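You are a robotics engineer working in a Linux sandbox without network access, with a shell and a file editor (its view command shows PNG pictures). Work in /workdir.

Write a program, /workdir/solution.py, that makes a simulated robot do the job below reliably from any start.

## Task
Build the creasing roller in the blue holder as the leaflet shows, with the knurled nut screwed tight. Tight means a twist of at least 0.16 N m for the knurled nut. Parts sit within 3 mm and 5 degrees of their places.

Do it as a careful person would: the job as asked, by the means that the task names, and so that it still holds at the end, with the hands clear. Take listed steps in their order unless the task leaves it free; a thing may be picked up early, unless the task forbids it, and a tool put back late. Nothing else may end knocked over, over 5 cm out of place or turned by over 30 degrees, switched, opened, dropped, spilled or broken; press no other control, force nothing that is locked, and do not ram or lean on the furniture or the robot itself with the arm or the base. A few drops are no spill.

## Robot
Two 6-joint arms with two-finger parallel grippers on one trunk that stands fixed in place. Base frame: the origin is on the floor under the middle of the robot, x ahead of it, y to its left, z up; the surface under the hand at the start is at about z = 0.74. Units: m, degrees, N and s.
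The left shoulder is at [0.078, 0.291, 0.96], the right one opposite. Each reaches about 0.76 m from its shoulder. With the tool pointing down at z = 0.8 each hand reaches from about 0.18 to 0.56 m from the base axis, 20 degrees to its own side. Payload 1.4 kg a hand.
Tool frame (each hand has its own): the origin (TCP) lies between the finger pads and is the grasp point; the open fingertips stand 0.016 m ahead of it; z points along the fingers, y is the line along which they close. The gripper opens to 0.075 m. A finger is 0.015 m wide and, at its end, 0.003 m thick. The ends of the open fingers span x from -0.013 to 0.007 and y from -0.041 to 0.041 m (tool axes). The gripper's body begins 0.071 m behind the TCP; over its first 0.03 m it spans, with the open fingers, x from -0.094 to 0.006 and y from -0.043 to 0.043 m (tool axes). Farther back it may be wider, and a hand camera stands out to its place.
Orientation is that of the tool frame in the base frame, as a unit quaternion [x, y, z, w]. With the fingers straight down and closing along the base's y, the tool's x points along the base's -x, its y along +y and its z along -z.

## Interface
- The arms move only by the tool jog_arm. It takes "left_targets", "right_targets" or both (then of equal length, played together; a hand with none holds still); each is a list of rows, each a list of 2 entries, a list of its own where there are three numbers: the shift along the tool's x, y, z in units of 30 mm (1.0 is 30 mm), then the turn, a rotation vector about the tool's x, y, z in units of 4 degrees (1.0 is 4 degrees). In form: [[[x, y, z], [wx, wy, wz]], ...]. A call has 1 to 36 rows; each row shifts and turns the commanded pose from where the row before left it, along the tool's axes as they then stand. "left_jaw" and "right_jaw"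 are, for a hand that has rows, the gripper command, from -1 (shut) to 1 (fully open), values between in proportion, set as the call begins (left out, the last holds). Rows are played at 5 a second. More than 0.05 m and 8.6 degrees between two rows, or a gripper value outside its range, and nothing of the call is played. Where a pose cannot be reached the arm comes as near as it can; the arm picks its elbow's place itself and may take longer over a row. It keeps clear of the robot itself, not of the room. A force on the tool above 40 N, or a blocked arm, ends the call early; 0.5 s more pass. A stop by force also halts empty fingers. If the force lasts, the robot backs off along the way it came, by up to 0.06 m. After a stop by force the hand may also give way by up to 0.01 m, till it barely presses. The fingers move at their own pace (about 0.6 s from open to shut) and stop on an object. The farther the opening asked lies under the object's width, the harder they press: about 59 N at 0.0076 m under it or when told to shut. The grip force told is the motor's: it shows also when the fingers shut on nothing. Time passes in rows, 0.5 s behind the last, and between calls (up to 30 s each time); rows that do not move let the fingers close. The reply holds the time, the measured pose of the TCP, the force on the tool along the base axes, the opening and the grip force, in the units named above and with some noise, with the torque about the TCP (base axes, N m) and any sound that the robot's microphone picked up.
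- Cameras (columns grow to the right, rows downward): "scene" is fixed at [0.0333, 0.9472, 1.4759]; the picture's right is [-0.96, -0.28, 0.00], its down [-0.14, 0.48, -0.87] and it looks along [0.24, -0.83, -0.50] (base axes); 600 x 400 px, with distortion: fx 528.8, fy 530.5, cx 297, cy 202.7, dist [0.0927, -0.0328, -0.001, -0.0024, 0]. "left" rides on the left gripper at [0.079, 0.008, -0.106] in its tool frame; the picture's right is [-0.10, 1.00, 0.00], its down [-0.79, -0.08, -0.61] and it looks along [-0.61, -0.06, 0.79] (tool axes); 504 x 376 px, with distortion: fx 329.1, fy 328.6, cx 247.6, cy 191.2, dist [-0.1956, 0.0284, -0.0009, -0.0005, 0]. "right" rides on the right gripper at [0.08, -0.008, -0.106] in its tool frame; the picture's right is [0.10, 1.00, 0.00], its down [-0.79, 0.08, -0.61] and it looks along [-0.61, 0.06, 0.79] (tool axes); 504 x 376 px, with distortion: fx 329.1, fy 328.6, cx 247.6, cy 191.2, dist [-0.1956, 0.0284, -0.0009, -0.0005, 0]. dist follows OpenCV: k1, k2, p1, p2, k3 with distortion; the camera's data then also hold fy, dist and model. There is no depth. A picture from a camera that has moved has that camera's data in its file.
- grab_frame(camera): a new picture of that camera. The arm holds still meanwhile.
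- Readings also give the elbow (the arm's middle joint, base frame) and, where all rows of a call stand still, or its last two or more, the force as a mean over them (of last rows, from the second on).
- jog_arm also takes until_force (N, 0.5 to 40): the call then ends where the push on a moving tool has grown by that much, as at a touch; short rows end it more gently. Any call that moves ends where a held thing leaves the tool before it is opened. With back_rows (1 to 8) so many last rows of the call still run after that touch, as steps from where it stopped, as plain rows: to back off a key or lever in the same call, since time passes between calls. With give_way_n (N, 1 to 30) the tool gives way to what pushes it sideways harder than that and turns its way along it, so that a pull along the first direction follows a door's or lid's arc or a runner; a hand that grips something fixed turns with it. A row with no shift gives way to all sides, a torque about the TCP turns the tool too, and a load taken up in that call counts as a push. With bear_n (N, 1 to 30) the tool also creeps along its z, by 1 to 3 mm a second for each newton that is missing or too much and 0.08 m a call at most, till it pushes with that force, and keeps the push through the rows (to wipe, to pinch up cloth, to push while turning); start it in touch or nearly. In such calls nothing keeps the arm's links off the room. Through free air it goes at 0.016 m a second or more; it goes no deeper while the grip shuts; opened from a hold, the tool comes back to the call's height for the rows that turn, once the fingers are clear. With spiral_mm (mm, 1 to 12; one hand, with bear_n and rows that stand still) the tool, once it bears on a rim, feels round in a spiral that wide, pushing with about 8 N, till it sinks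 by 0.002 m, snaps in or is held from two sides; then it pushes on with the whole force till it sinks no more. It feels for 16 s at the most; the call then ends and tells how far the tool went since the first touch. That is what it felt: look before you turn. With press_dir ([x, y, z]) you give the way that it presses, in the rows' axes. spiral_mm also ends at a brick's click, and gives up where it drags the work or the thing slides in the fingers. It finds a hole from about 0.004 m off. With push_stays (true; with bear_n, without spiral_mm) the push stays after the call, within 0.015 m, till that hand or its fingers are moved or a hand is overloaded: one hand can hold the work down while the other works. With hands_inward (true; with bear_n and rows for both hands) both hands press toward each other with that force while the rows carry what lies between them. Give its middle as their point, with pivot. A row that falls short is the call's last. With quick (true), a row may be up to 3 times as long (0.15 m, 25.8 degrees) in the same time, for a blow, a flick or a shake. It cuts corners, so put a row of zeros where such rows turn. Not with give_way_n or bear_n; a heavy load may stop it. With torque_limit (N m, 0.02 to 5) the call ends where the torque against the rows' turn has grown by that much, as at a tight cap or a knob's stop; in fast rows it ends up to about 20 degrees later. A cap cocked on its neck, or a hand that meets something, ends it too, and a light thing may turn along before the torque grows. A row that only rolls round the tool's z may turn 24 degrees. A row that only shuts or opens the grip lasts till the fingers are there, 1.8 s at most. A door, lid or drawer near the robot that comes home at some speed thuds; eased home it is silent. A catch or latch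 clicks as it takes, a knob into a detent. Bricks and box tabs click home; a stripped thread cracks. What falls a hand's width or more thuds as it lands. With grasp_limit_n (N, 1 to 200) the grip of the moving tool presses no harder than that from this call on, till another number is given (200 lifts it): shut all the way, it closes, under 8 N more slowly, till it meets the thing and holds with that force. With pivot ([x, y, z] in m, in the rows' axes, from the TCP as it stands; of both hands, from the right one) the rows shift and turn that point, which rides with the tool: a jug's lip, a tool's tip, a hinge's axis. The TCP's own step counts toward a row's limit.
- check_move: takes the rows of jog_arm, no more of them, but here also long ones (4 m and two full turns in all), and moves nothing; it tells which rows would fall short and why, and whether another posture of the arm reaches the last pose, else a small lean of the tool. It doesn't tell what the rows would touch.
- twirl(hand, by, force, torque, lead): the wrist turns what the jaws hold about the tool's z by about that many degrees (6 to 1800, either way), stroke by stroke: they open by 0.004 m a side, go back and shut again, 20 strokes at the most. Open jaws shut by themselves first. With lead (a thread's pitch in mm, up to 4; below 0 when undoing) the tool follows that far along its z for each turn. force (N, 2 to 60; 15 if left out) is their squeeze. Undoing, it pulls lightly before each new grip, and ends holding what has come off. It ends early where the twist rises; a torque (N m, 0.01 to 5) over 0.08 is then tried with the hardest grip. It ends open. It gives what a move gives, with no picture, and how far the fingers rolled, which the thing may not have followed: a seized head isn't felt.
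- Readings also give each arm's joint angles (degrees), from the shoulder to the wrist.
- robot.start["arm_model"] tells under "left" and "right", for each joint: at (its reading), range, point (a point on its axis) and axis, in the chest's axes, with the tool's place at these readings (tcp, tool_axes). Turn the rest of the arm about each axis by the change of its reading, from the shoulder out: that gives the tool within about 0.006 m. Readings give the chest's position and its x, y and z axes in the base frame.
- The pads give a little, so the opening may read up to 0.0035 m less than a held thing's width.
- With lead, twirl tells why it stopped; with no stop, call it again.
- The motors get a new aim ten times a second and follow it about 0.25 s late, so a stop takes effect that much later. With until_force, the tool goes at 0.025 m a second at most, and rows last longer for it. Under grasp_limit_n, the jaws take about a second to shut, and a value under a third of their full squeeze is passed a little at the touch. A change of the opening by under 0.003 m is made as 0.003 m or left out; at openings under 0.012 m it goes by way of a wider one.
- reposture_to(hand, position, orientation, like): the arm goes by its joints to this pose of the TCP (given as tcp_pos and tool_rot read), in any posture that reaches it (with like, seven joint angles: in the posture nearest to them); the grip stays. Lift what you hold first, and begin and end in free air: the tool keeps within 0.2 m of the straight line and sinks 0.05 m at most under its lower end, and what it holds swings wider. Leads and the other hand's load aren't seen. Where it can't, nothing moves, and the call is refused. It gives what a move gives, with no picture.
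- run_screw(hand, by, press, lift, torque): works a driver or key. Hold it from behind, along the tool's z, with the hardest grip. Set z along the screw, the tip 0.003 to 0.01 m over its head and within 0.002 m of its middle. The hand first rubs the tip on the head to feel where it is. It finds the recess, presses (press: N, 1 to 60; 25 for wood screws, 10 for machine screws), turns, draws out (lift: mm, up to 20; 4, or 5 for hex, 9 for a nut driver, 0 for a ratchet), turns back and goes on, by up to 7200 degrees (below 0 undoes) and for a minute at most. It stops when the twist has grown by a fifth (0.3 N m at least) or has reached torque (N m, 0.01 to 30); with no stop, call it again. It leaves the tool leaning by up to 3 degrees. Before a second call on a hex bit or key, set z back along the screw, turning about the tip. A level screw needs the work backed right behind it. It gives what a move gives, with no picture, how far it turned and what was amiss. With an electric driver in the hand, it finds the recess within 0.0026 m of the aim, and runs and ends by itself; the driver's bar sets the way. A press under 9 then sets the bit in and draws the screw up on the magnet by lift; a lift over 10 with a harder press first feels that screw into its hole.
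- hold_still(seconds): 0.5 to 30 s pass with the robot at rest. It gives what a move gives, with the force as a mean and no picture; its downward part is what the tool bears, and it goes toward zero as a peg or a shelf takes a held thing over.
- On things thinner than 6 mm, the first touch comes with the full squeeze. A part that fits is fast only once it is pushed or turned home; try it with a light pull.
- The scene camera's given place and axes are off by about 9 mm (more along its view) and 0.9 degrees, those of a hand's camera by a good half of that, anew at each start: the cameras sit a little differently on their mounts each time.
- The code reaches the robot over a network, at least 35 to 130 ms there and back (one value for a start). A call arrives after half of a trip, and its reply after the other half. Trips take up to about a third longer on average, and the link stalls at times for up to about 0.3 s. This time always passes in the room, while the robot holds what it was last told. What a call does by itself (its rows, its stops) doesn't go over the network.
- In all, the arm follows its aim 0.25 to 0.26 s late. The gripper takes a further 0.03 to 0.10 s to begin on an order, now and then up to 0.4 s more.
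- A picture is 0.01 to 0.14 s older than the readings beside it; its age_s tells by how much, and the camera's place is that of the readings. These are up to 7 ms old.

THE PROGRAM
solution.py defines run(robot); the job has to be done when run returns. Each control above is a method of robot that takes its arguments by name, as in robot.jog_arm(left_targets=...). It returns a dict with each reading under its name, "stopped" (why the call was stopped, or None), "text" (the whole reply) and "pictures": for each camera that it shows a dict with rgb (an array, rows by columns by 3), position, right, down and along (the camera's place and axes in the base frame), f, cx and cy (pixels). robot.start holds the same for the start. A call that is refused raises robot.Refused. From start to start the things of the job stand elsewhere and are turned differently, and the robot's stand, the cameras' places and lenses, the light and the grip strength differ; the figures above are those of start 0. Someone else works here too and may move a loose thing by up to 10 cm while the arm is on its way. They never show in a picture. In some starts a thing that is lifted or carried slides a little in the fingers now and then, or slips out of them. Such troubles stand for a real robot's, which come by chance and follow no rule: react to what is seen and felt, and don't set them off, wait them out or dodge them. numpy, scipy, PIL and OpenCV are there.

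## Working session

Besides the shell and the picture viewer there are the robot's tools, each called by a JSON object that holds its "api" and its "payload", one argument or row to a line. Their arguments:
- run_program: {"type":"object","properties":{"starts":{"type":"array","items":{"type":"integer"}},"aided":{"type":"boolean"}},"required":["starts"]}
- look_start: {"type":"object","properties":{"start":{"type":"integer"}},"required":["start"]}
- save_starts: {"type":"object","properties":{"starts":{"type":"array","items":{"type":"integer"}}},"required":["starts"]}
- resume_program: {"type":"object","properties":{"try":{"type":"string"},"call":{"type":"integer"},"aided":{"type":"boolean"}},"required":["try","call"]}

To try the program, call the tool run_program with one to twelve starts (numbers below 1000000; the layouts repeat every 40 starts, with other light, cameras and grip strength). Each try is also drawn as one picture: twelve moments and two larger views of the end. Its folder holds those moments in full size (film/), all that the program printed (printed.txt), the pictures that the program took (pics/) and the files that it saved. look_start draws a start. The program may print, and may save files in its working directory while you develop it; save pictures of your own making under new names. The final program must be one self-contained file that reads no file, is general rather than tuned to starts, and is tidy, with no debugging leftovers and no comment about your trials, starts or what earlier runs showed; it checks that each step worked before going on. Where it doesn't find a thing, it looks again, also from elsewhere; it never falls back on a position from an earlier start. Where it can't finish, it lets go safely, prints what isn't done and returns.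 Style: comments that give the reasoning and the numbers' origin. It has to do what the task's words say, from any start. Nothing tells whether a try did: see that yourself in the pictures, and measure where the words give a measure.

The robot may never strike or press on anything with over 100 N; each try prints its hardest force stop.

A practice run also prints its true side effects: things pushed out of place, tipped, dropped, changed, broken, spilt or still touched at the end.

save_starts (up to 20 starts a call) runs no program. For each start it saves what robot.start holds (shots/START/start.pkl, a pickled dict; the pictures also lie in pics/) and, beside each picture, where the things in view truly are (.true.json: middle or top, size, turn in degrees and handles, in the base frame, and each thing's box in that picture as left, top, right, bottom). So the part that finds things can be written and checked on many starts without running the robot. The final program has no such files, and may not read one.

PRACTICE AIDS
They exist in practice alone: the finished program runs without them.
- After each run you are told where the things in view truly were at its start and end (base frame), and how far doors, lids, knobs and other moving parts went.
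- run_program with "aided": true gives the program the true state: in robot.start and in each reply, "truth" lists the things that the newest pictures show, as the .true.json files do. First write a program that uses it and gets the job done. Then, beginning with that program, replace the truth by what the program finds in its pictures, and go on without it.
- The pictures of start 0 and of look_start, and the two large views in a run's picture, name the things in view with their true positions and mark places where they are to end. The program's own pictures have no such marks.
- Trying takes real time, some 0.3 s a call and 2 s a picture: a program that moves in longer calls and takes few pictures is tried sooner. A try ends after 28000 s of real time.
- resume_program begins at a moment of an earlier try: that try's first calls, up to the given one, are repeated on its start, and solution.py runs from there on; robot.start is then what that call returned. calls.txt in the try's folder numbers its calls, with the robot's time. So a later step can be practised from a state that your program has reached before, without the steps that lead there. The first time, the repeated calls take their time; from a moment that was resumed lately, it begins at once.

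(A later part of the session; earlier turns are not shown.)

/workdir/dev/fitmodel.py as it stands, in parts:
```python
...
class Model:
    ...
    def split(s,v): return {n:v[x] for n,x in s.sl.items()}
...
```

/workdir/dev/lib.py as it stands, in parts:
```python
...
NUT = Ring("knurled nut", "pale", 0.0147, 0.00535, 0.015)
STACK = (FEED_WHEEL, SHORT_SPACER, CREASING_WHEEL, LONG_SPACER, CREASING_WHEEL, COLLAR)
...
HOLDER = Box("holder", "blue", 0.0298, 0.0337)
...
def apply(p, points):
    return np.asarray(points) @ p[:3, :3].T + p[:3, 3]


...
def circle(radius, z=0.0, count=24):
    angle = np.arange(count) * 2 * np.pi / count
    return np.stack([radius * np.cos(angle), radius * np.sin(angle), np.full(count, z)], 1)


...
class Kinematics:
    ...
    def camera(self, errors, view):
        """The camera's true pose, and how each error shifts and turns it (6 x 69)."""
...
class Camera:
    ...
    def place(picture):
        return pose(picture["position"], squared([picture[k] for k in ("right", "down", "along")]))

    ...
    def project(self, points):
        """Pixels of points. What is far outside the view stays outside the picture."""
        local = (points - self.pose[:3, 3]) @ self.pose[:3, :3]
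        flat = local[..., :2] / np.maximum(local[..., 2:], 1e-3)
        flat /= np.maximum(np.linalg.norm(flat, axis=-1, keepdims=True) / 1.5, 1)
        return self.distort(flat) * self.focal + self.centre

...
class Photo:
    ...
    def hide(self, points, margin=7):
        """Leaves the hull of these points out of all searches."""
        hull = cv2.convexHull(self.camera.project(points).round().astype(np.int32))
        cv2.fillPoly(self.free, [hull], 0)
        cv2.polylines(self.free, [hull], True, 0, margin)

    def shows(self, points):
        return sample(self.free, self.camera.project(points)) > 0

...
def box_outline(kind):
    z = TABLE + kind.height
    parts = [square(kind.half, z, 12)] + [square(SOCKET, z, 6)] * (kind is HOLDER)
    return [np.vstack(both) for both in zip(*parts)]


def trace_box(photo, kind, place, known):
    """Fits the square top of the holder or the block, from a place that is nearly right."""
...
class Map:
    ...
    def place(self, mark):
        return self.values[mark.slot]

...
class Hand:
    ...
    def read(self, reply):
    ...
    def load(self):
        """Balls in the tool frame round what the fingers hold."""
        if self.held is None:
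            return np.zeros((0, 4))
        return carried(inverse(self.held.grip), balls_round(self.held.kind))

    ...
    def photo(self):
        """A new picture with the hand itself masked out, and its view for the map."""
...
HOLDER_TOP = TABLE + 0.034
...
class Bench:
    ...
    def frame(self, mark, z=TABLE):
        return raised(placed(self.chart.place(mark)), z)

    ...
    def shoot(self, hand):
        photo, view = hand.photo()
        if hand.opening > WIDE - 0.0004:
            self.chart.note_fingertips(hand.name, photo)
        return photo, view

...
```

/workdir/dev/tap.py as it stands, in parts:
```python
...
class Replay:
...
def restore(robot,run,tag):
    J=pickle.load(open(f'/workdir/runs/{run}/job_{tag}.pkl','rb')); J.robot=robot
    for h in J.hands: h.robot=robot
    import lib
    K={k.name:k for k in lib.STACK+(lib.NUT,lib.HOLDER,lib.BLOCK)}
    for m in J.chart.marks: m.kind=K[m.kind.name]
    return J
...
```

View /workdir/runs/029_start102/film.png

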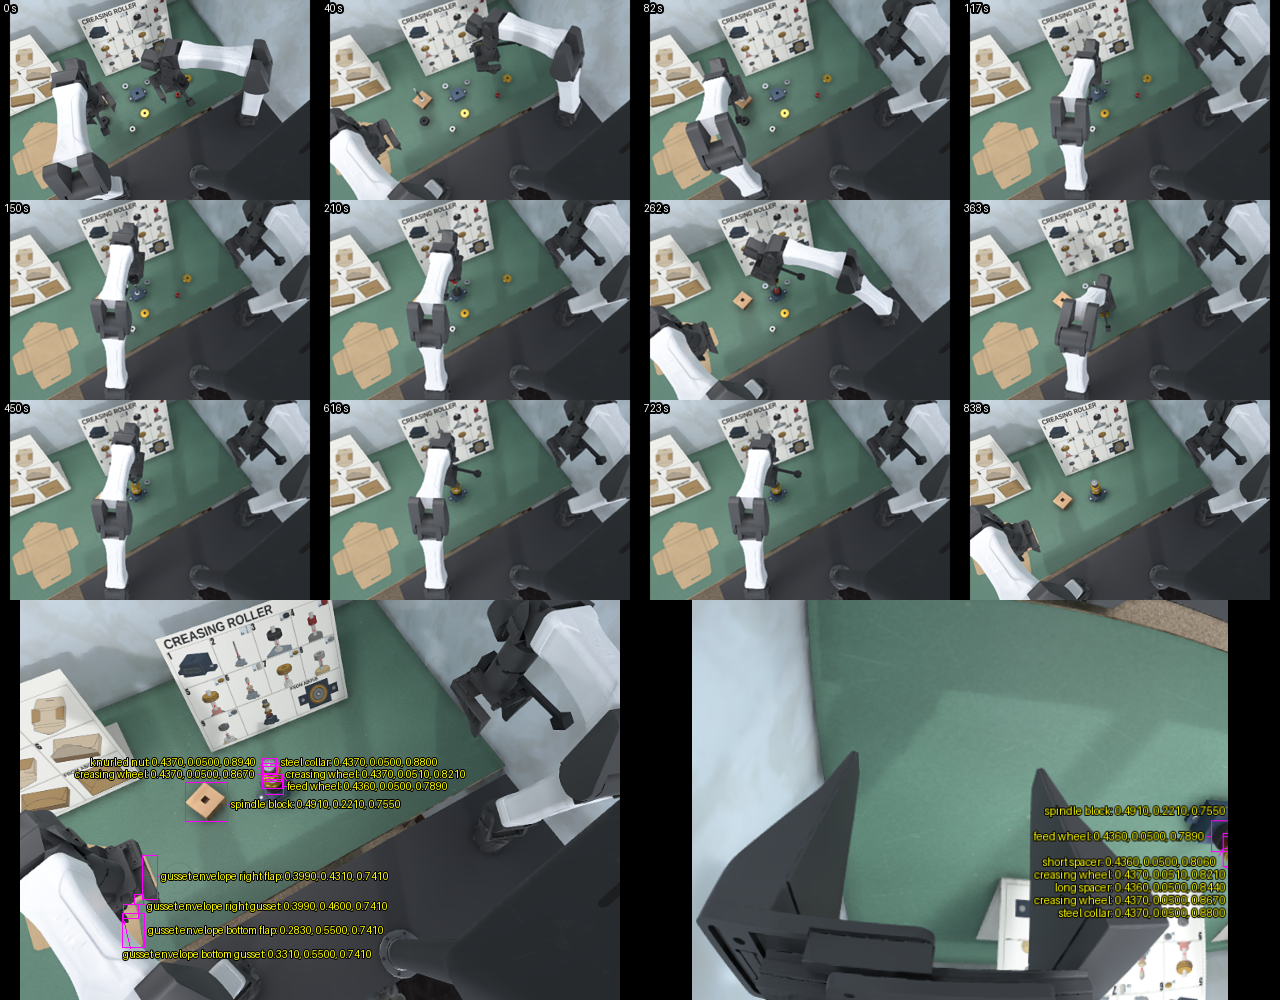

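```bash
cd /workdir; cat dev/pics.py; python dev/pics.py 029_start102:127 029_start102:250 029_start102:291 029_start102:305 029_start103:199 029_start103:197 cols=3
```

```text
"""pics.py RUN:CALL ... -> /workdir/v/a.png ; optional crop=x0,y0,x1,y1 zoom=n cols=n"""
import sys,pickle,numpy as np,cv2
opts=dict(a.split('=') for a in sys.argv[1:] if '=' in a); cache={}; tiles=[]; run=None
for a in sys.argv[1:]:
    if '=' in a: continue
    if ':' in a: run,a=a.split(':')
    if run not in cache: cache[run]=pickle.load(open(f'/workdir/runs/{run}/log.pkl','rb'))
    i=int(a)
    while cache[run][i][0]!='grab_frame': i-=1
    im=np.ascontiguousarray(list(cache[run][i][2]['pictures'].values())[0]['rgb'][...,::-1])
    if 'crop' in opts: x0,y0,x1,y1=map(int,opts['crop'].split(',')); im=im[y0:y1,x0:x1]
    z=float(opts.get('zoom',1)); im=cv2.resize(im,None,fx=z,fy=z,interpolation=cv2.INTER_CUBIC)
    cv2.putText(im,f'{run} {i}',(4,14),0,0.5,(0,255,255),1); tiles.append(im)
c=int(opts.get('cols',3)); c=min(c,len(tiles))
while len(tiles)%c: tiles.append(np.zeros_like(tiles[0]))
cv2.imwrite(opts.get('out','/workdir/v/a.png'),np.vstack([np.hstack(tiles[i:i+c]) for i in range(0,len(tiles),c)]))
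```

View /workdir/v/a.png

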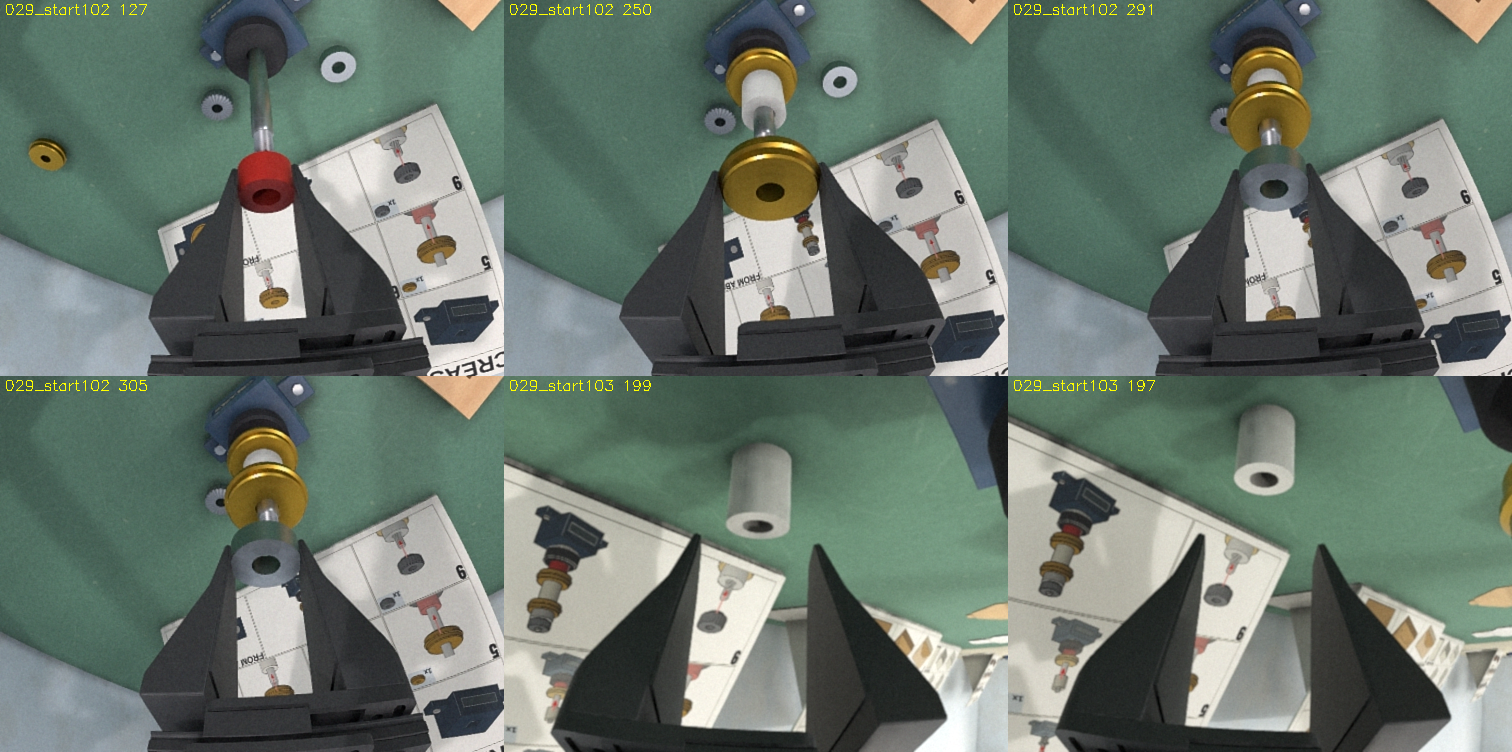

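```bash
cd /tmp; cat > /workdir/dev/t_at.py <<'E'
"""replay from a checkpoint and stop at given looks"""
import sys,time; sys.path.insert(0,'/workdir/dev')
import lib; from lib import *
from tap import *
lib.note=lambda *w: None; lib.mark_step=lambda *a: None
def checkpoints(run): return {int(l.split()[2]):int(l.split()[0]) for l in open(f'/workdir/runs/{run}/notes.txt') if ' checkpoint ' in l}
def steps(job): return [job.survey,job.mount_spindle,*[partial(job.stack,k) for k in (*STACK,NUT)],job.screw_nut,job.let_go]
def state(run,call):
    """job at the last checkpoint before call, with hands fed up to call; returns job, hand (ready to shoot that call)"""
    cp=checkpoints(run); tag=max(t for t,c in cp.items() if c<call); r=Replay(run); J=restore(r,run,tag); r.log=r.all[:call]
    for n,k,rep in r.all[cp[tag]+1:call]:
        if n=='jog_arm':
            for h in J.hands:
                if h.name+'_targets' in k: h.read(rep)
    h=[h for h in J.hands if h.name==r.all[call][1]['camera']][0]; h.slack=np.zeros(6)
    return J,h,r.all[call][2]['pictures'][h.name]['rgb']
E
cat > d1.py <<'E'
import sys; sys.path.insert(0,'/workdir/dev')
from t_at import *
tiles=[]
for run,call in (('029_start102',127),('029_start102',250),('029_start102',291),('029_start102',410)):
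    J,h,rgb=state(run,call); photo,view=J.shoot(h)
    bottom=HOLDER_TOP
    for radius,top in J.built:
        photo.hide(apply(J.frame(J.holder,0),np.vstack([circle(radius,bottom),circle(radius,top)]))); bottom=top
    s=trace_box(photo,HOLDER,J.chart.place(J.holder),True)
    Z=5; c=photo.camera.project(J.frame(J.holder,HOLDER_TOP)[:3,3]).astype(int); x0=max(c[0]-70,0); y0=max(c[1]-50,0)
    im=cv2.resize(np.clip(rgb[y0:y0+120,x0:x0+140]*1.5,0,255).astype(np.uint8),None,fx=Z,fy=Z,interpolation=cv2.INTER_CUBIC)
    P=lambda p:tuple((((p-(x0,y0))+0.5)*Z).round().astype(int))
    pts=apply(J.frame(J.holder,0),box_outline(HOLDER)[0])
    for p,sh in zip(photo.camera.project(pts),photo.shows(pts)): cv2.circle(im,P(p),2,(255,255,0) if sh else (90,90,0),-1)
    if s:
        for p in s.pixels: cv2.circle(im,P(p),3,(255,0,0),1)
    tiles.append(im[...,::-1])
cv2.imwrite('/workdir/v/a.png',np.vstack([np.hstack(tiles[:2]),np.hstack(tiles[2:])]))
E
python d1.py
```

```text
(no output)
```

View /workdir/v/a.png

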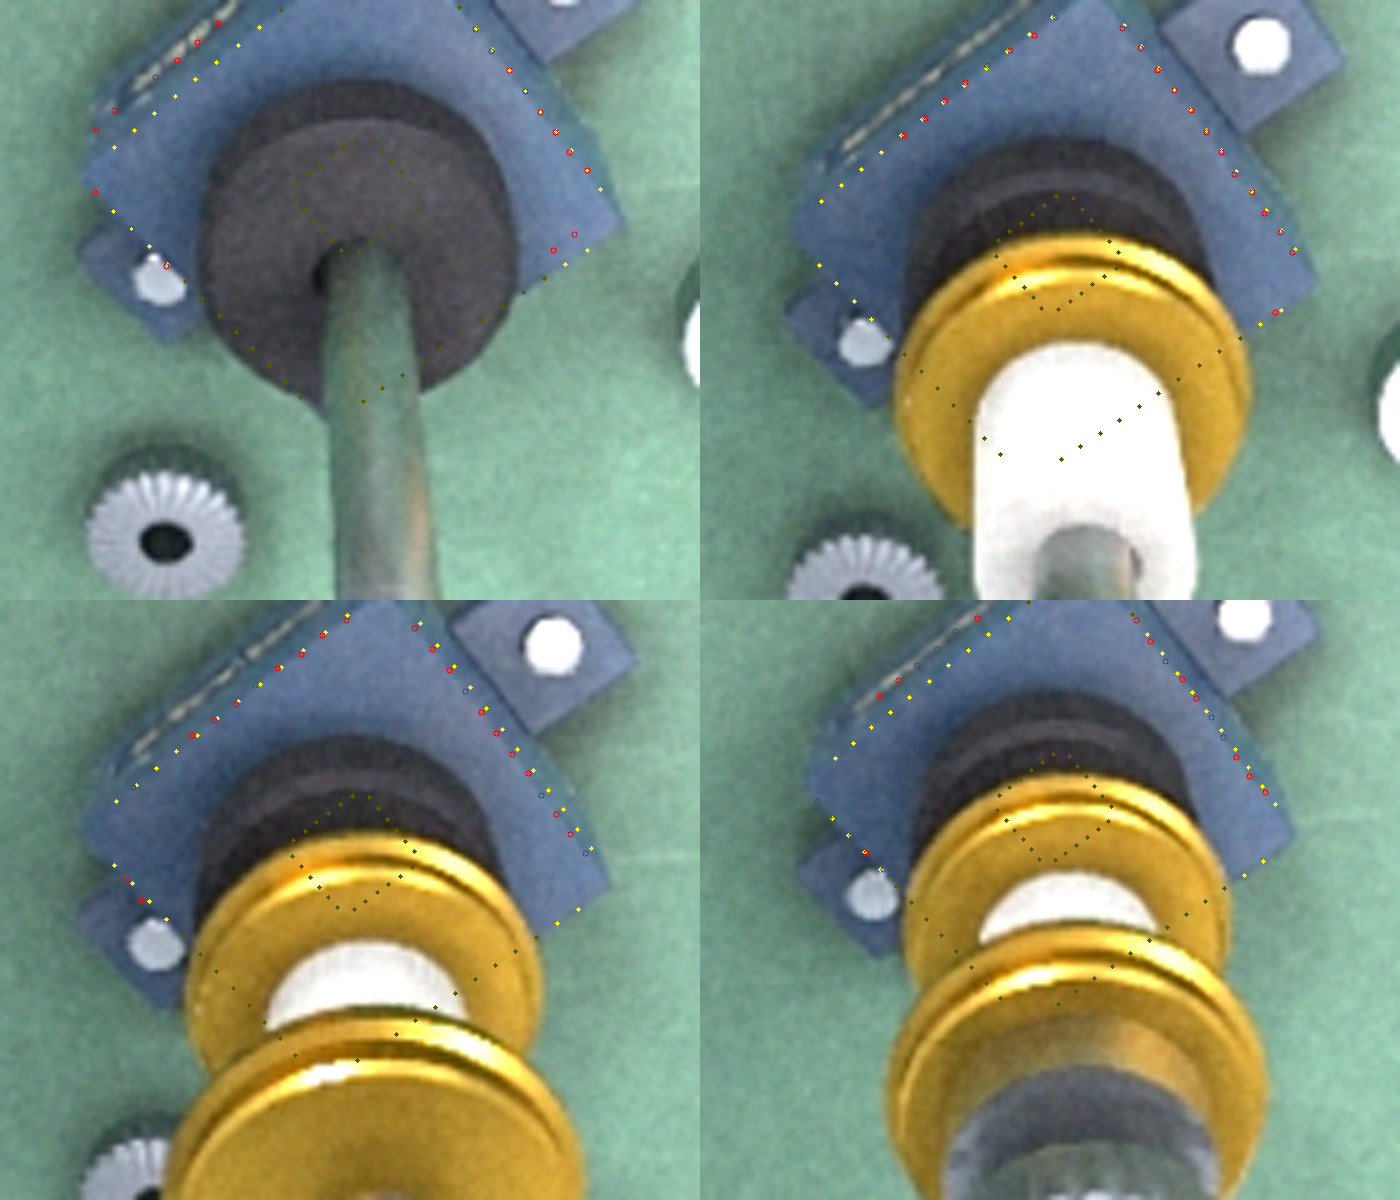

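```bash
cd /workdir/runs; grep -n "loose\|stray\|not there\|on the tip\|held?\|stopped\|felt\|twists\|hunting\|checkpoint [01] " 029_start10[36]/notes.txt 029_start113/notes.txt | cut -c1-150 | grep -v "103.*long spacer"; grep -h "sits" 029*/notes.txt | awk '{print $0}' | cut -c1-50 | sort -k4 | awk '{printf "%s | ", $0} END {print ""}' | sed 's/\[[^|]*|/|/g' | tr -s ' '; grep -h stroke 029_start106/notes.txt 029_start113/notes.txt | cut -c1-140
```

```text
029_start103/notes.txt:1:30 checkpoint 0 None
029_start103/notes.txt:9:65 checkpoint 1 None
029_start106/notes.txt:1:30 checkpoint 0 None
029_start106/notes.txt:9:66 checkpoint 1 None
029_start106/notes.txt:65:291   loose view ['holder']
029_start106/notes.txt:78:335   on the tip
029_start106/notes.txt:82:352   on the tip
029_start106/notes.txt:88:372   on the tip
029_start106/notes.txt:108:480   stopped: stopped in row 3 (left hand): the torque grew by the amount asked; the commanded pose is now the measured on
029_start106/notes.txt:110:490   twists [0.02, 0.23, 0.3, 0.34, 0.62, 0.78]
029_start113/notes.txt:1:30 checkpoint 0 None
029_start113/notes.txt:9:70 checkpoint 1 None
029_start113/notes.txt:37:177   on the tip
029_start113/notes.txt:49:224   loose view ['holder']
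029_start113/notes.txt:50:224   stray holder
029_start113/notes.txt:71:307   loose view ['holder']
029_start113/notes.txt:74:316   on the tip
029_start113/notes.txt:75:317   loose view ['holder']
029_start113/notes.txt:77:323   loose view ['holder']
029_start113/notes.txt:81:342   loose view ['holder']
029_start113/notes.txt:85:345   not there knurled nut [0.56 0.25 0.  ]
029_start113/notes.txt:93:379   on the tip
029_start113/notes.txt:97:393   on the tip
029_start113/notes.txt:118:496   stopped: stopped in row 30 (left hand): the torque grew by the amount asked; the commanded pose is now the measured o
029_start113/notes.txt:120:508   twists [0.17, 0.3, 0.27, 0.31, 0.43, 0.59, 0.54]
66 sits spindle 1.0 1.0 | 70 sits spindle 1.0 1.0 | 71 sits spindle 1.0 1.0 | 65 sits spindle 1.0 1.0 | 308 sits steel collar 1.0 1.0 | 342 sits steel collar 1.0 1.0 | 376 sits steel collar 1.0 1.0 | 493 sits knurled nut 1.0 1.0 | 390 sits knurled nut 1.0 1.0 | 511 sits knurled nut 1.0 1.0 | 411 sits knurled nut 1.0 1.0 | 507 sits knurled nut 1.0 1.0 | 407 sits knurled nut 1.0 1.0 | 234 sits long spacer 1.0 1.0 | 148 sits short spacer 1.0 1.0 | 147 sits short spacer 1.0 1.0 | 247 sits long spacer 1.0 1.0 | 148 sits short spacer 1.0 1.0 | 231 sits long spacer 1.0 1.0 | 150 sits short spacer 1.0 1.0 | 201 sits creasing wheel 0.97 1.0 | 270 sits creasing wheel 0.97 1.0 | 285 sits creasing wheel 0.97 1.0 | 192 sits creasing wheel 0.97 1.0 | 108 sits feed wheel 1.0 1.0 | 191 sits creasing wheel 1.0 1.0 | 107 sits feed wheel 1.0 1.0 | 271 sits creasing wheel 1.0 1.0 | 109 sits feed wheel 1.0 1.0 | 105 sits feed wheel 1.0 1.0 | 193 sits creasing wheel 1.0 1.0 | 
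390 strokes left 10 47.30885208851268 -132.69114791148732
402   stroke 0 -132 [1.47 0.43 0.27] [0.03, 0.04, 0.05] False [([0.387, 0.0, 0.902], 0, 119.0)]
408   stroke 179 -132 [ 0.92  0.72 -0.97] [-0.01, 0.07, 0.0] False [([0.386, 0.001, 0.902], 0, -60.0)]
415   stroke 359 -132 [ 2.11  0.84 -0.32] [0.06, 0.03, -0.01] False [([0.387, 0.0, 0.901], 0, 121.0)]
420   stroke 538 -133 [ 0.79  0.44 -2.62] [0.06, 0.11, 0.05] False [([0.386, 0.001, 0.9], 0, -58.0)]
426   stroke 718 -132 [ 0.96  0.45 -1.53] [0.0, 0.11, 0.05] False [([0.386, 0.001, 0.9], 0, 123.0)]
433   stroke 897 -132 [ 0.89 -0.48 -1.08] [0.06, 0.06, 0.03] False [([0.387, 0.0, 0.899], 0, -57.0)]
441   stroke 1076 -132 [0.73 1.2  0.53] [0.05, 0.07, 0.05] False [([0.386, 0.001, 0.898], 1, 124.0)]
448   stroke 1256 -132 [ 0.64  0.78 -0.45] [0.03, 0.08, 0.03] False [([0.386, 0.001, 0.897], 1, -55.0)]
454   stroke 1435 -132 [ 0.78  0.41 -1.68] [0.07, 0.08, 0.04] False [([0.386, 0.001, 0.897], 1, 126.0)]
462   stroke 1614 -132 [ 0.9  -0.36 -1.19] [-0.01, 0.07, 0.02] False [([0.387, 0.0, 0.896], 0, -54.0)]
468   stroke 1794 -132 [0.38 0.66 0.46] [0.04, 0.05, 0.02] False [([0.386, 0.001, 0.895], 1, 127.0)]
474   stroke 1973 -131 [ 1.06  0.2  -1.58] [0.1, 0.1, 0.2] False [([0.387, 0.001, 0.894], 0, -51.0)]
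480   stroke 2151 41 [ 0.34 -0.39 -1.32] [0.0, -0.04, -0.06] True [([0.387, 0.0, 0.894], 0, -57.0)]
411 strokes left 10 52.74782882094474 -127.25217117905527
423   stroke 0 -126 [ 0.89 -0.18 -0.64] [0.08, 0.03, 0.03] False [([0.387, 0.051, 0.902], 0, -112.0)]
430   stroke 179 -127 [ 1.15 -0.76  0.3 ] [-0.06, -0.05, -0.01] False [([0.387, 0.05, 0.902], 0, 69.0)]
438   stroke 359 -126 [1.07 1.31 0.24] [0.04, -0.05, 0.04] False [([0.387, 0.051, 0.901], 1, -110.0)]
445   stroke 538 -126 [ 1.52  0.83 -2.01] [-0.01, -0.05, 0.04] False [([0.387, 0.05, 0.9], 0, 71.0)]
452   stroke 717 -126 [ 1.95  0.98 -1.68] [0.01, -0.05, 0.0] False [([0.387, 0.05, 0.9], 0, -109.0)]
458   stroke 896 -127 [ 2.16  1.06 -2.78] [0.0, -0.07, 0.0] False [([0.388, 0.05, 0.899], 0, 72.0)]
465   stroke 1075 -126 [ 1.37  0.97 -1.53] [-0.01, -0.07, 0.08] False [([0.387, 0.05, 0.898], 0, -107.0)]
472   stroke 1254 -127 [ 1.27  1.02 -0.25] [0.04, -0.01, 0.03] False [([0.387, 0.05, 0.897], 0, 73.0)]
480   stroke 1434 -127 [ 0.58 -0.14  0.22] [-0.07, -0.01, 0.04] False [([0.387, 0.05, 0.896], 0, -106.0)]
485   stroke 1613 -127 [ 0.01  0.71 -1.27] [-0.05, 0.02, -0.02] False [([0.385, 0.048, 0.896], 1, 66.0)]
491   stroke 1793 -126 [ 1.72  0.18 -1.42] [-0.07, -0.08, 0.02] False [([0.388, 0.05, 0.895], 1, -112.0)]
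496   stroke 1972 -120 [ 2.11  0.28 -1.77] [-0.03, -0.04, 0.0] True [([0.388, 0.049, 0.894], 1, 75.0)]
```

```bash
cd /workdir/runs; sed -n '72,93p' 029_start106/notes.txt | cut -c1-160; echo; sed -n '30,42p;68,103p' 029_start113/notes.txt | cut -c1-190; cat > /workdir/dev/moves.py <<'E'
import sys,pickle,numpy as np
np.set_printoptions(precision=1,suppress=True,linewidth=190)
L=pickle.load(open(f'/workdir/runs/{sys.argv[1]}/log.pkl','rb')); a,b=map(int,sys.argv[2:4]); names=sys.argv[4:]
for i in range(a,b+1):
    n,k,r=L[i]
    if n=='grab_frame': print(i,'photo',[(t['centre'],t['tilt']) for t in r.get('truth') or [] if t['name'] in names]); continue
    h='left' if any(x.startswith('left') for x in k) else 'right'; rows=np.array(k.get(h+'_targets',[[[0]*3]*2]))
    print(i,h[0],len(rows),'cmd',rows[:,0].sum(0)*30,'at',np.array(r[h+'_tcp_pos'])*1e3,'F',np.array(r[h+'_wrist_force']),'op %.1f'%(r[h+'_opening']*1e3),{x:v for x,v in k.items() if 'targets' not in x} or '',(r['stopped'] or '')[:60],[(t['centre'],t['tilt']) for t in r.get('truth') or [] if t['name'] in names])
E
python /workdir/dev/moves.py 029_start106 322 340 "knurled nut"
```

```text
318   grasp 0.0293
319   held [-0.5   0.28  0.15] 5.34 1.0 at [ 504.21 -261.91  740.  ] [([0.505, -0.261, 0.748], 0, -100.0)]
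323   held [0.03 0.   0.  ] 5.34 1.0 at [364.78  22.59 927.95] [([0.366, 0.024, 0.934], 0, -62.0)]
323   tip True [-0.15 -0.35  0.  ] [385.95  -0.94 904.4 ] [([0.387, 0.0, 0.828], 0, -90.0)]
329   held [ 0.01 -0.01 -0.  ] 5.34 1.0 at [385.58  -0.73 908.04] [([0.387, 0.001, 0.915], 0, -62.0)]
329   aimed [-0.36  0.14  3.64]
335   on the tip
336   held [-1.36 -0.18  1.31] 5.35 1.0 at [384.36  -3.42 904.4 ] [([0.387, -0.001, 0.91], 1, -62.0)]
341   held [-0.01  0.    0.  ] 5.27 1.0 at [385.27  -0.27 908.34] [([0.387, 0.002, 0.913], 0, -62.0)]
347   aimed [-0.49  0.26  4.31]
352   on the tip
353   held [ 5.14  0.68 -4.93] 5.28 1.0 at [388.89   2.39 904.4 ] [([0.388, 0.001, 0.915], 0, -62.0)]
356   held [-0.01 -0.    0.  ] 5.55 1.0 at [363.89  23.04 925.02] [([0.363, 0.022, 0.935], 1, -62.0)]
356   tip True [-0.03 -0.28  0.  ] [386.17  -0.83 904.4 ] [([0.387, 0.0, 0.828], 0, -90.0)]
362   held [ 0.   -0.01  0.  ] 5.54 1.0 at [384.86  -1.08 907.43] [([0.384, -0.002, 0.918], 0, -62.0)]
365   aimed [0.36 0.26 5.38]
372   on the tip
373   held [-2.71 -0.36  2.61] 5.54 1.0 at [384.7   -3.02 904.4 ] [([0.385, -0.002, 0.912], 0, -62.0)]
378   held [-0.01 -0.    0.  ] 5.4 1.0 at [386.29  -1.52 908.29] [([0.387, -0.001, 0.916], 0, -62.0)]
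381   aimed [-0.07  0.05  4.53]
387   down [0.25 0.25] 0.0088
390   sits knurled nut 1.0 1.0 [([0.387, 0.0, 0.903], 0, -62.0)]

147 creasing wheel right 0.5 15 None
157   grasp 0.0464
158   held [-0.28  0.67  0.02] 6.46 1.0 at [ 458.85 -229.56  740.  ] [([0.306, 0.08, 0.747], 0, -7.0), ([0.46, -0.234, 0.747], 0, 4.0)]
162   held [-0.   -0.02 -0.  ] 6.46 1.0 at [354.56  81.36 926.92] [([0.306, 0.08, 0.747], 0, -7.0), ([0.356, 0.08, 0.933], 0, 41.0)]
162   tip True [2.79 0.23 0.  ] [387.33  52.86 904.4 ] [([0.387, 0.05, 0.828], 0, -90.0)]
167   held [ 0. -0.  0.] 6.46 1.0 at [388.1   52.91 908.19] [([0.306, 0.08, 0.747], 0, -7.0), ([0.391, 0.05, 0.915], 0, 41.0)]
172   aimed [ 0.02 -0.02  3.15]
177   on the tip
178   held [ 1.6   0.06 -1.31] 6.46 1.0 at [388.59  54.32 904.4 ] [([0.306, 0.08, 0.747], 0, -7.0), ([0.39, 0.05, 0.912], 0, 41.0)]
183   held [-0.01  0.    0.  ] 6.55 1.0 at [387.33  52.88 908.38] [([0.306, 0.08, 0.747], 0, -7.0), ([0.389, 0.049, 0.916], 0, 41.0)]
183   aimed [-0.01  0.04  3.98]
198   down [-0.49 -0.99] 0.0772
201   sits creasing wheel 0.97 1.0 [([0.306, 0.08, 0.747], 0, -7.0), ([0.387, 0.05, 0.821], 0, 41.0)]
297   held [-0.61 -0.31 -0.12] 6.42 1.0 at [307.28  -6.01 740.  ] [([0.309, -0.009, 0.746], 0, 39.0)]
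301   held [-0.    0.01  0.  ] 6.42 1.0 at [406.69  79.78 927.16] [([0.409, 0.077, 0.933], 0, 53.0)]
301   tip True [ 0.69 -0.17  0.  ] [385.66  52.57 904.4 ] [([0.387, 0.05, 0.828], 0, -90.0)]
307   loose view ['holder']
307   held [-0.    0.01  0.  ] 6.42 1.0 at [388.58  53.75 905.79] [([0.388, 0.051, 0.913], 0, 53.0)]
310   aimed [-0.17 -0.3   3.45]
316   on the tip
317   loose view ['holder']
317   held [-0.52  0.01  0.47] 6.44 1.0 at [384.03  53.42 904.4 ] [([0.383, 0.05, 0.911], 0, 52.0)]
323   loose view ['holder']
323   held [ 0.01  0.01 -0.  ] 6.39 1.0 at [384.65  52.79 906.23] [([0.384, 0.05, 0.913], 0, 52.0)]
328   aimed [ 0.15 -0.45  5.9 ]
339   down [0.52 0.52] 0.0294
342   loose view ['holder']
342   sits steel collar 1.0 1.0 [([0.387, 0.05, 0.88], 0, 53.0)]
342 checkpoint 7 None
342 knurled nut left 0.03 10 None
345   not there knurled nut [0.56 0.25 0.  ]
345 knurled nut left 0.55 15 None
356   grasp 0.0293
357   held [0.28 0.48 0.26] 5.5 1.0 at [586.45 296.61 740.  ] [([0.588, 0.293, 0.748], 0, 91.0)]
361   held [-1.65  0.09  0.  ] 5.5 1.0 at [403.86  78.6  927.48] [([0.405, 0.076, 0.935], 3, 68.0)]
361   tip True [0.9  0.12 0.  ] [385.85  52.77 904.4 ] [([0.387, 0.05, 0.828], 0, -90.0)]
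368   held [-4.62  0.15  0.  ] 5.37 0.825 at [381.4   56.16 906.36] [([0.387, 0.051, 0.911], 4, 68.0)]
374   aimed [ 1.69 -1.56  3.92]
379   on the tip
380   held [ 3.5  -0.18 -2.71] 5.36 0.825 at [383.42  54.63 904.4 ] [([0.386, 0.052, 0.912], 3, 68.0)]
387   held [0.01 0.   0.  ] 5.56 0.825 at [386.14  52.32 908.71] [([0.389, 0.049, 0.916], 5, 68.0)]
387   aimed [ 0.23 -0.42  4.31]
393   on the tip
394   held [ 0.64 -0.03 -0.5 ] 5.55 0.825 at [386.31  52.07 904.4 ] [([0.388, 0.05, 0.912], 4, 67.0)]
397   held [ 0.   -0.01  0.  ] 5.58 0.825 at [405.13  78.68 925.91] [([0.407, 0.076, 0.934], 4, 68.0)]
397   tip True [0.58 0.03 0.  ] [385.53  52.68 904.4 ] [([0.387, 0.05, 0.828], 0, -90.0)]
403   held [-0.01  0.02  0.  ] 5.58 0.825 at [385.33  52.6  908.81] [([0.387, 0.05, 0.917], 4, 67.0)]
403   aimed [-0.24 -0.1   4.41]
408   down [0.49 0.49] 0.0088
322 r 2 cmd [0.9 0.9 2.3] at [362.2  24.9 947.3] F [-0.9 -0.6 -0.7] op 29.3   [([0.366, 0.024, 0.934], 0)]
323 photo [([0.366, 0.024, 0.934], 0)]
324 r 5 cmd [ -2.2 -31.7   1.6] at [383.   2. 943.] F [ 0.4  0.4 -0.9] op 29.3   [([0.386, 0.002, 0.931], 1)]
325 r 3 cmd [ 1.  -1.8  6.6] at [383.4   1.2 936.2] F [4.1 3.6 0.6] op 29.3   [([0.386, 0.002, 0.923], 0)]
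326 r 4 cmd [ 0.5 -0.5  4. ] at [383.5   1.8 934.1] F [ 0.6  1.3 -0.4] op 29.3   [([0.386, 0.002, 0.922], 0)]
327 r 4 cmd [ 0.8 -0.7  3.9] at [383.7   0.9 929.6] F [-2.1 -1.3 -2. ] op 29.3   [([0.387, 0.001, 0.917], 0)]
328 r 3 cmd [ 0.4 -0.2  3.1] at [384.    0.9 927.1] F [0.5 0.2 0.2] op 29.3   [([0.387, 0.001, 0.915], 0)]
329 photo [([0.387, 0.001, 0.915], 0)]
330 r 3 cmd [ 0.4 -0.3  3. ] at [385.    0.9 925.1] F [ 1.   1.  -0.4] op 29.3   [([0.388, 0.001, 0.913], 0)]
331 r 3 cmd [1.1 0.3 2.9] at [384.6   1.3 924.3] F [-0.5 -0.8 -0.2] op 29.3   [([0.388, 0.001, 0.912], 0)]
332 r 3 cmd [1.  0.2 2.9] at [384.8   1.2 924.3] F [2.4 1.6 3.1] op 29.3   [([0.388, 0.001, 0.912], 0)]
333 r 3 cmd [1.1 0.2 2.9] at [384.6   1.1 924.1] F [-0.6 -0.8  1. ] op 29.3   [([0.388, 0.001, 0.912], 1)]
334 r 3 cmd [1.  0.2 2.9] at [384.1   1.7 923.9] F [-0.8  0.2  4.2] op 29.3   [([0.388, 0.001, 0.912], 1)]
335 r 3 cmd [-1.5  0.1 -7.6] at [383.    0.1 922. ] F [-2.1 -2.3 -1.2] op 29.3   [([0.387, -0.001, 0.91], 1)]
336 photo [([0.387, -0.001, 0.91], 1)]
337 r 6 cmd [ -6.3   1.2 -21.2] at [384.8   2.  943.3] F [-3.8 -2.8 -1.5] op 29.3   [([0.389, 0.001, 0.931], 0)]
338 r 3 cmd [1.7 0.4 8.2] at [383.9   2.2 933.8] F [-2.7 -2.1 -2.2] op 29.3   [([0.388, 0.001, 0.922], 0)]
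339 r 4 cmd [0.4 0.3 4. ] at [384.5   2.2 928.6] F [ 1.1  0.4 -0.8] op 29.3   [([0.389, 0.001, 0.916], 0)]
340 r 3 cmd [0.5 0.3 2.9] at [383.9   3.2 925.9] F [ 0.5  0.1 -0.9] op 29.3   [([0.387, 0.002, 0.913], 0)]
```

```bash
cd /workdir; python dev/moves.py 029_start113 355 380 "knurled nut" | cut -c1-170; python dev/pics.py 029_start113:357 361 368 380 387 403 crop=190,120,330,240 zoom=3.5 cols=3
```

```text
355 l 2 cmd [-0.6 -0.2  0.3] at [589.4 294.  758.9] F [-0.4 -0.7  1.3] op 48.0   [([0.588, 0.293, 0.747], 0)]
356 l 1 cmd [0 0 0] at [589.3 294.  759. ] F [0.6 0.2 0. ] op 29.3 {'left_jaw': -1.0}  [([0.588, 0.293, 0.748], 0)]
357 photo [([0.588, 0.293, 0.748], 0)]
358 l 6 cmd [-11.3   0.2 -38.8] at [585.  294.  786.5] F [ 0.7  0.2 -1. ] op 29.3   [([0.584, 0.294, 0.775], 1)]
359 l 15 cmd [  13.5 -284.8 -169.5] at [406.4  71.6 948.1] F [ 1.2 -0.9 -0.9] op 29.3   [([0.406, 0.075, 0.935], 3)]
360 l 2 cmd [1.5 1.2 0.9] at [406.3  72.9 948.1] F [ 2.3 -1.4  0.8] op 29.3   [([0.405, 0.076, 0.935], 3)]
361 photo [([0.405, 0.076, 0.935], 3)]
362 l 5 cmd [ -1.8 -31.9   1.6] at [387.8  48.2 947.2] F [ 0.9 -0.1  0. ] op 29.3   [([0.388, 0.053, 0.934], 2)]
363 l 3 cmd [ 1.5 -1.8  8.9] at [388.1  46.7 940. ] F [ 0.9 -0.8 -0.2] op 28.9   [([0.388, 0.051, 0.924], 5)]
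364 l 4 cmd [ 1.2 -0.7  3.8] at [387.4  46.3 938. ] F [-0.2  1.  -0.1] op 28.9   [([0.388, 0.051, 0.922], 5)]
365 l 4 cmd [ 1.  -0.2  3.9] at [387.9  45.5 934.4] F [0.  0.6 0.4] op 28.9   [([0.388, 0.05, 0.918], 5)]
366 l 4 cmd [1.6 0.  3.7] at [387.1  45.7 930.3] F [ 1.1 -0.3  0.5] op 28.9   [([0.388, 0.051, 0.914], 5)]
367 l 2 cmd [0.5 0.3 1.7] at [386.9  46.7 927.1] F [ 0.1  0.7 -0.4] op 28.9   [([0.387, 0.051, 0.911], 4)]
368 photo [([0.387, 0.051, 0.911], 4)]
369 l 2 cmd [-4.1  0.1 -0.4] at [388.2  45.6 928.1] F [-1.   1.5 -0.7] op 28.9   [([0.388, 0.05, 0.912], 4)]
370 l 2 cmd [-2.7 -0.2  0.1] at [389.9  44.5 928.3] F [-0.7 -0.1 -0.1] op 28.9   [([0.39, 0.049, 0.912], 4)]
371 l 2 cmd [-1.3 -0.2 -0.2] at [389.8  44.2 928.7] F [-1.2  0.  -1. ] op 28.9   [([0.39, 0.049, 0.913], 4)]
372 l 2 cmd [-1.2 -0.1  0.1] at [393.4  42.2 929.5] F [-1.7  0.7 -1.4] op 28.9   [([0.393, 0.046, 0.913], 5)]
373 l 2 cmd [ 1.7 -0.4 -0.2] at [392.8  41.3 929.3] F [-0.8  0.1 -1.1] op 28.9   [([0.393, 0.046, 0.913], 5)]
374 l 2 cmd [ 1.8  0.1 -0.3] at [392.6  41.4 929.1] F [ 0.4  0.5 -1. ] op 28.9   [([0.393, 0.046, 0.913], 5)]
375 l 3 cmd [2.4 0.1 2.4] at [392.6  41.7 929.1] F [ 1.7 -0.6  1.5] op 28.9   [([0.393, 0.047, 0.913], 5)]
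376 l 3 cmd [2.3 0.  2.5] at [393.   42.4 928.8] F [ 1.  -1.   2.3] op 28.9   [([0.393, 0.047, 0.913], 5)]
377 l 3 cmd [ 2.2 -0.2  2.5] at [392.6  42.  928.5] F [-0.1 -0.5  2.1] op 28.9   [([0.393, 0.047, 0.913], 5)]
378 l 3 cmd [2.2 0.  2.6] at [392.7  42.4 928.4] F [-1.   0.2  2.3] op 28.9   [([0.393, 0.047, 0.913], 5)]
379 l 3 cmd [-2.1 -0.  -6.9] at [386.4  47.1 927.6] F [-1.4  0.5 -0.9] op 28.9   [([0.386, 0.052, 0.912], 3)]
380 photo [([0.386, 0.052, 0.912], 3)]
```

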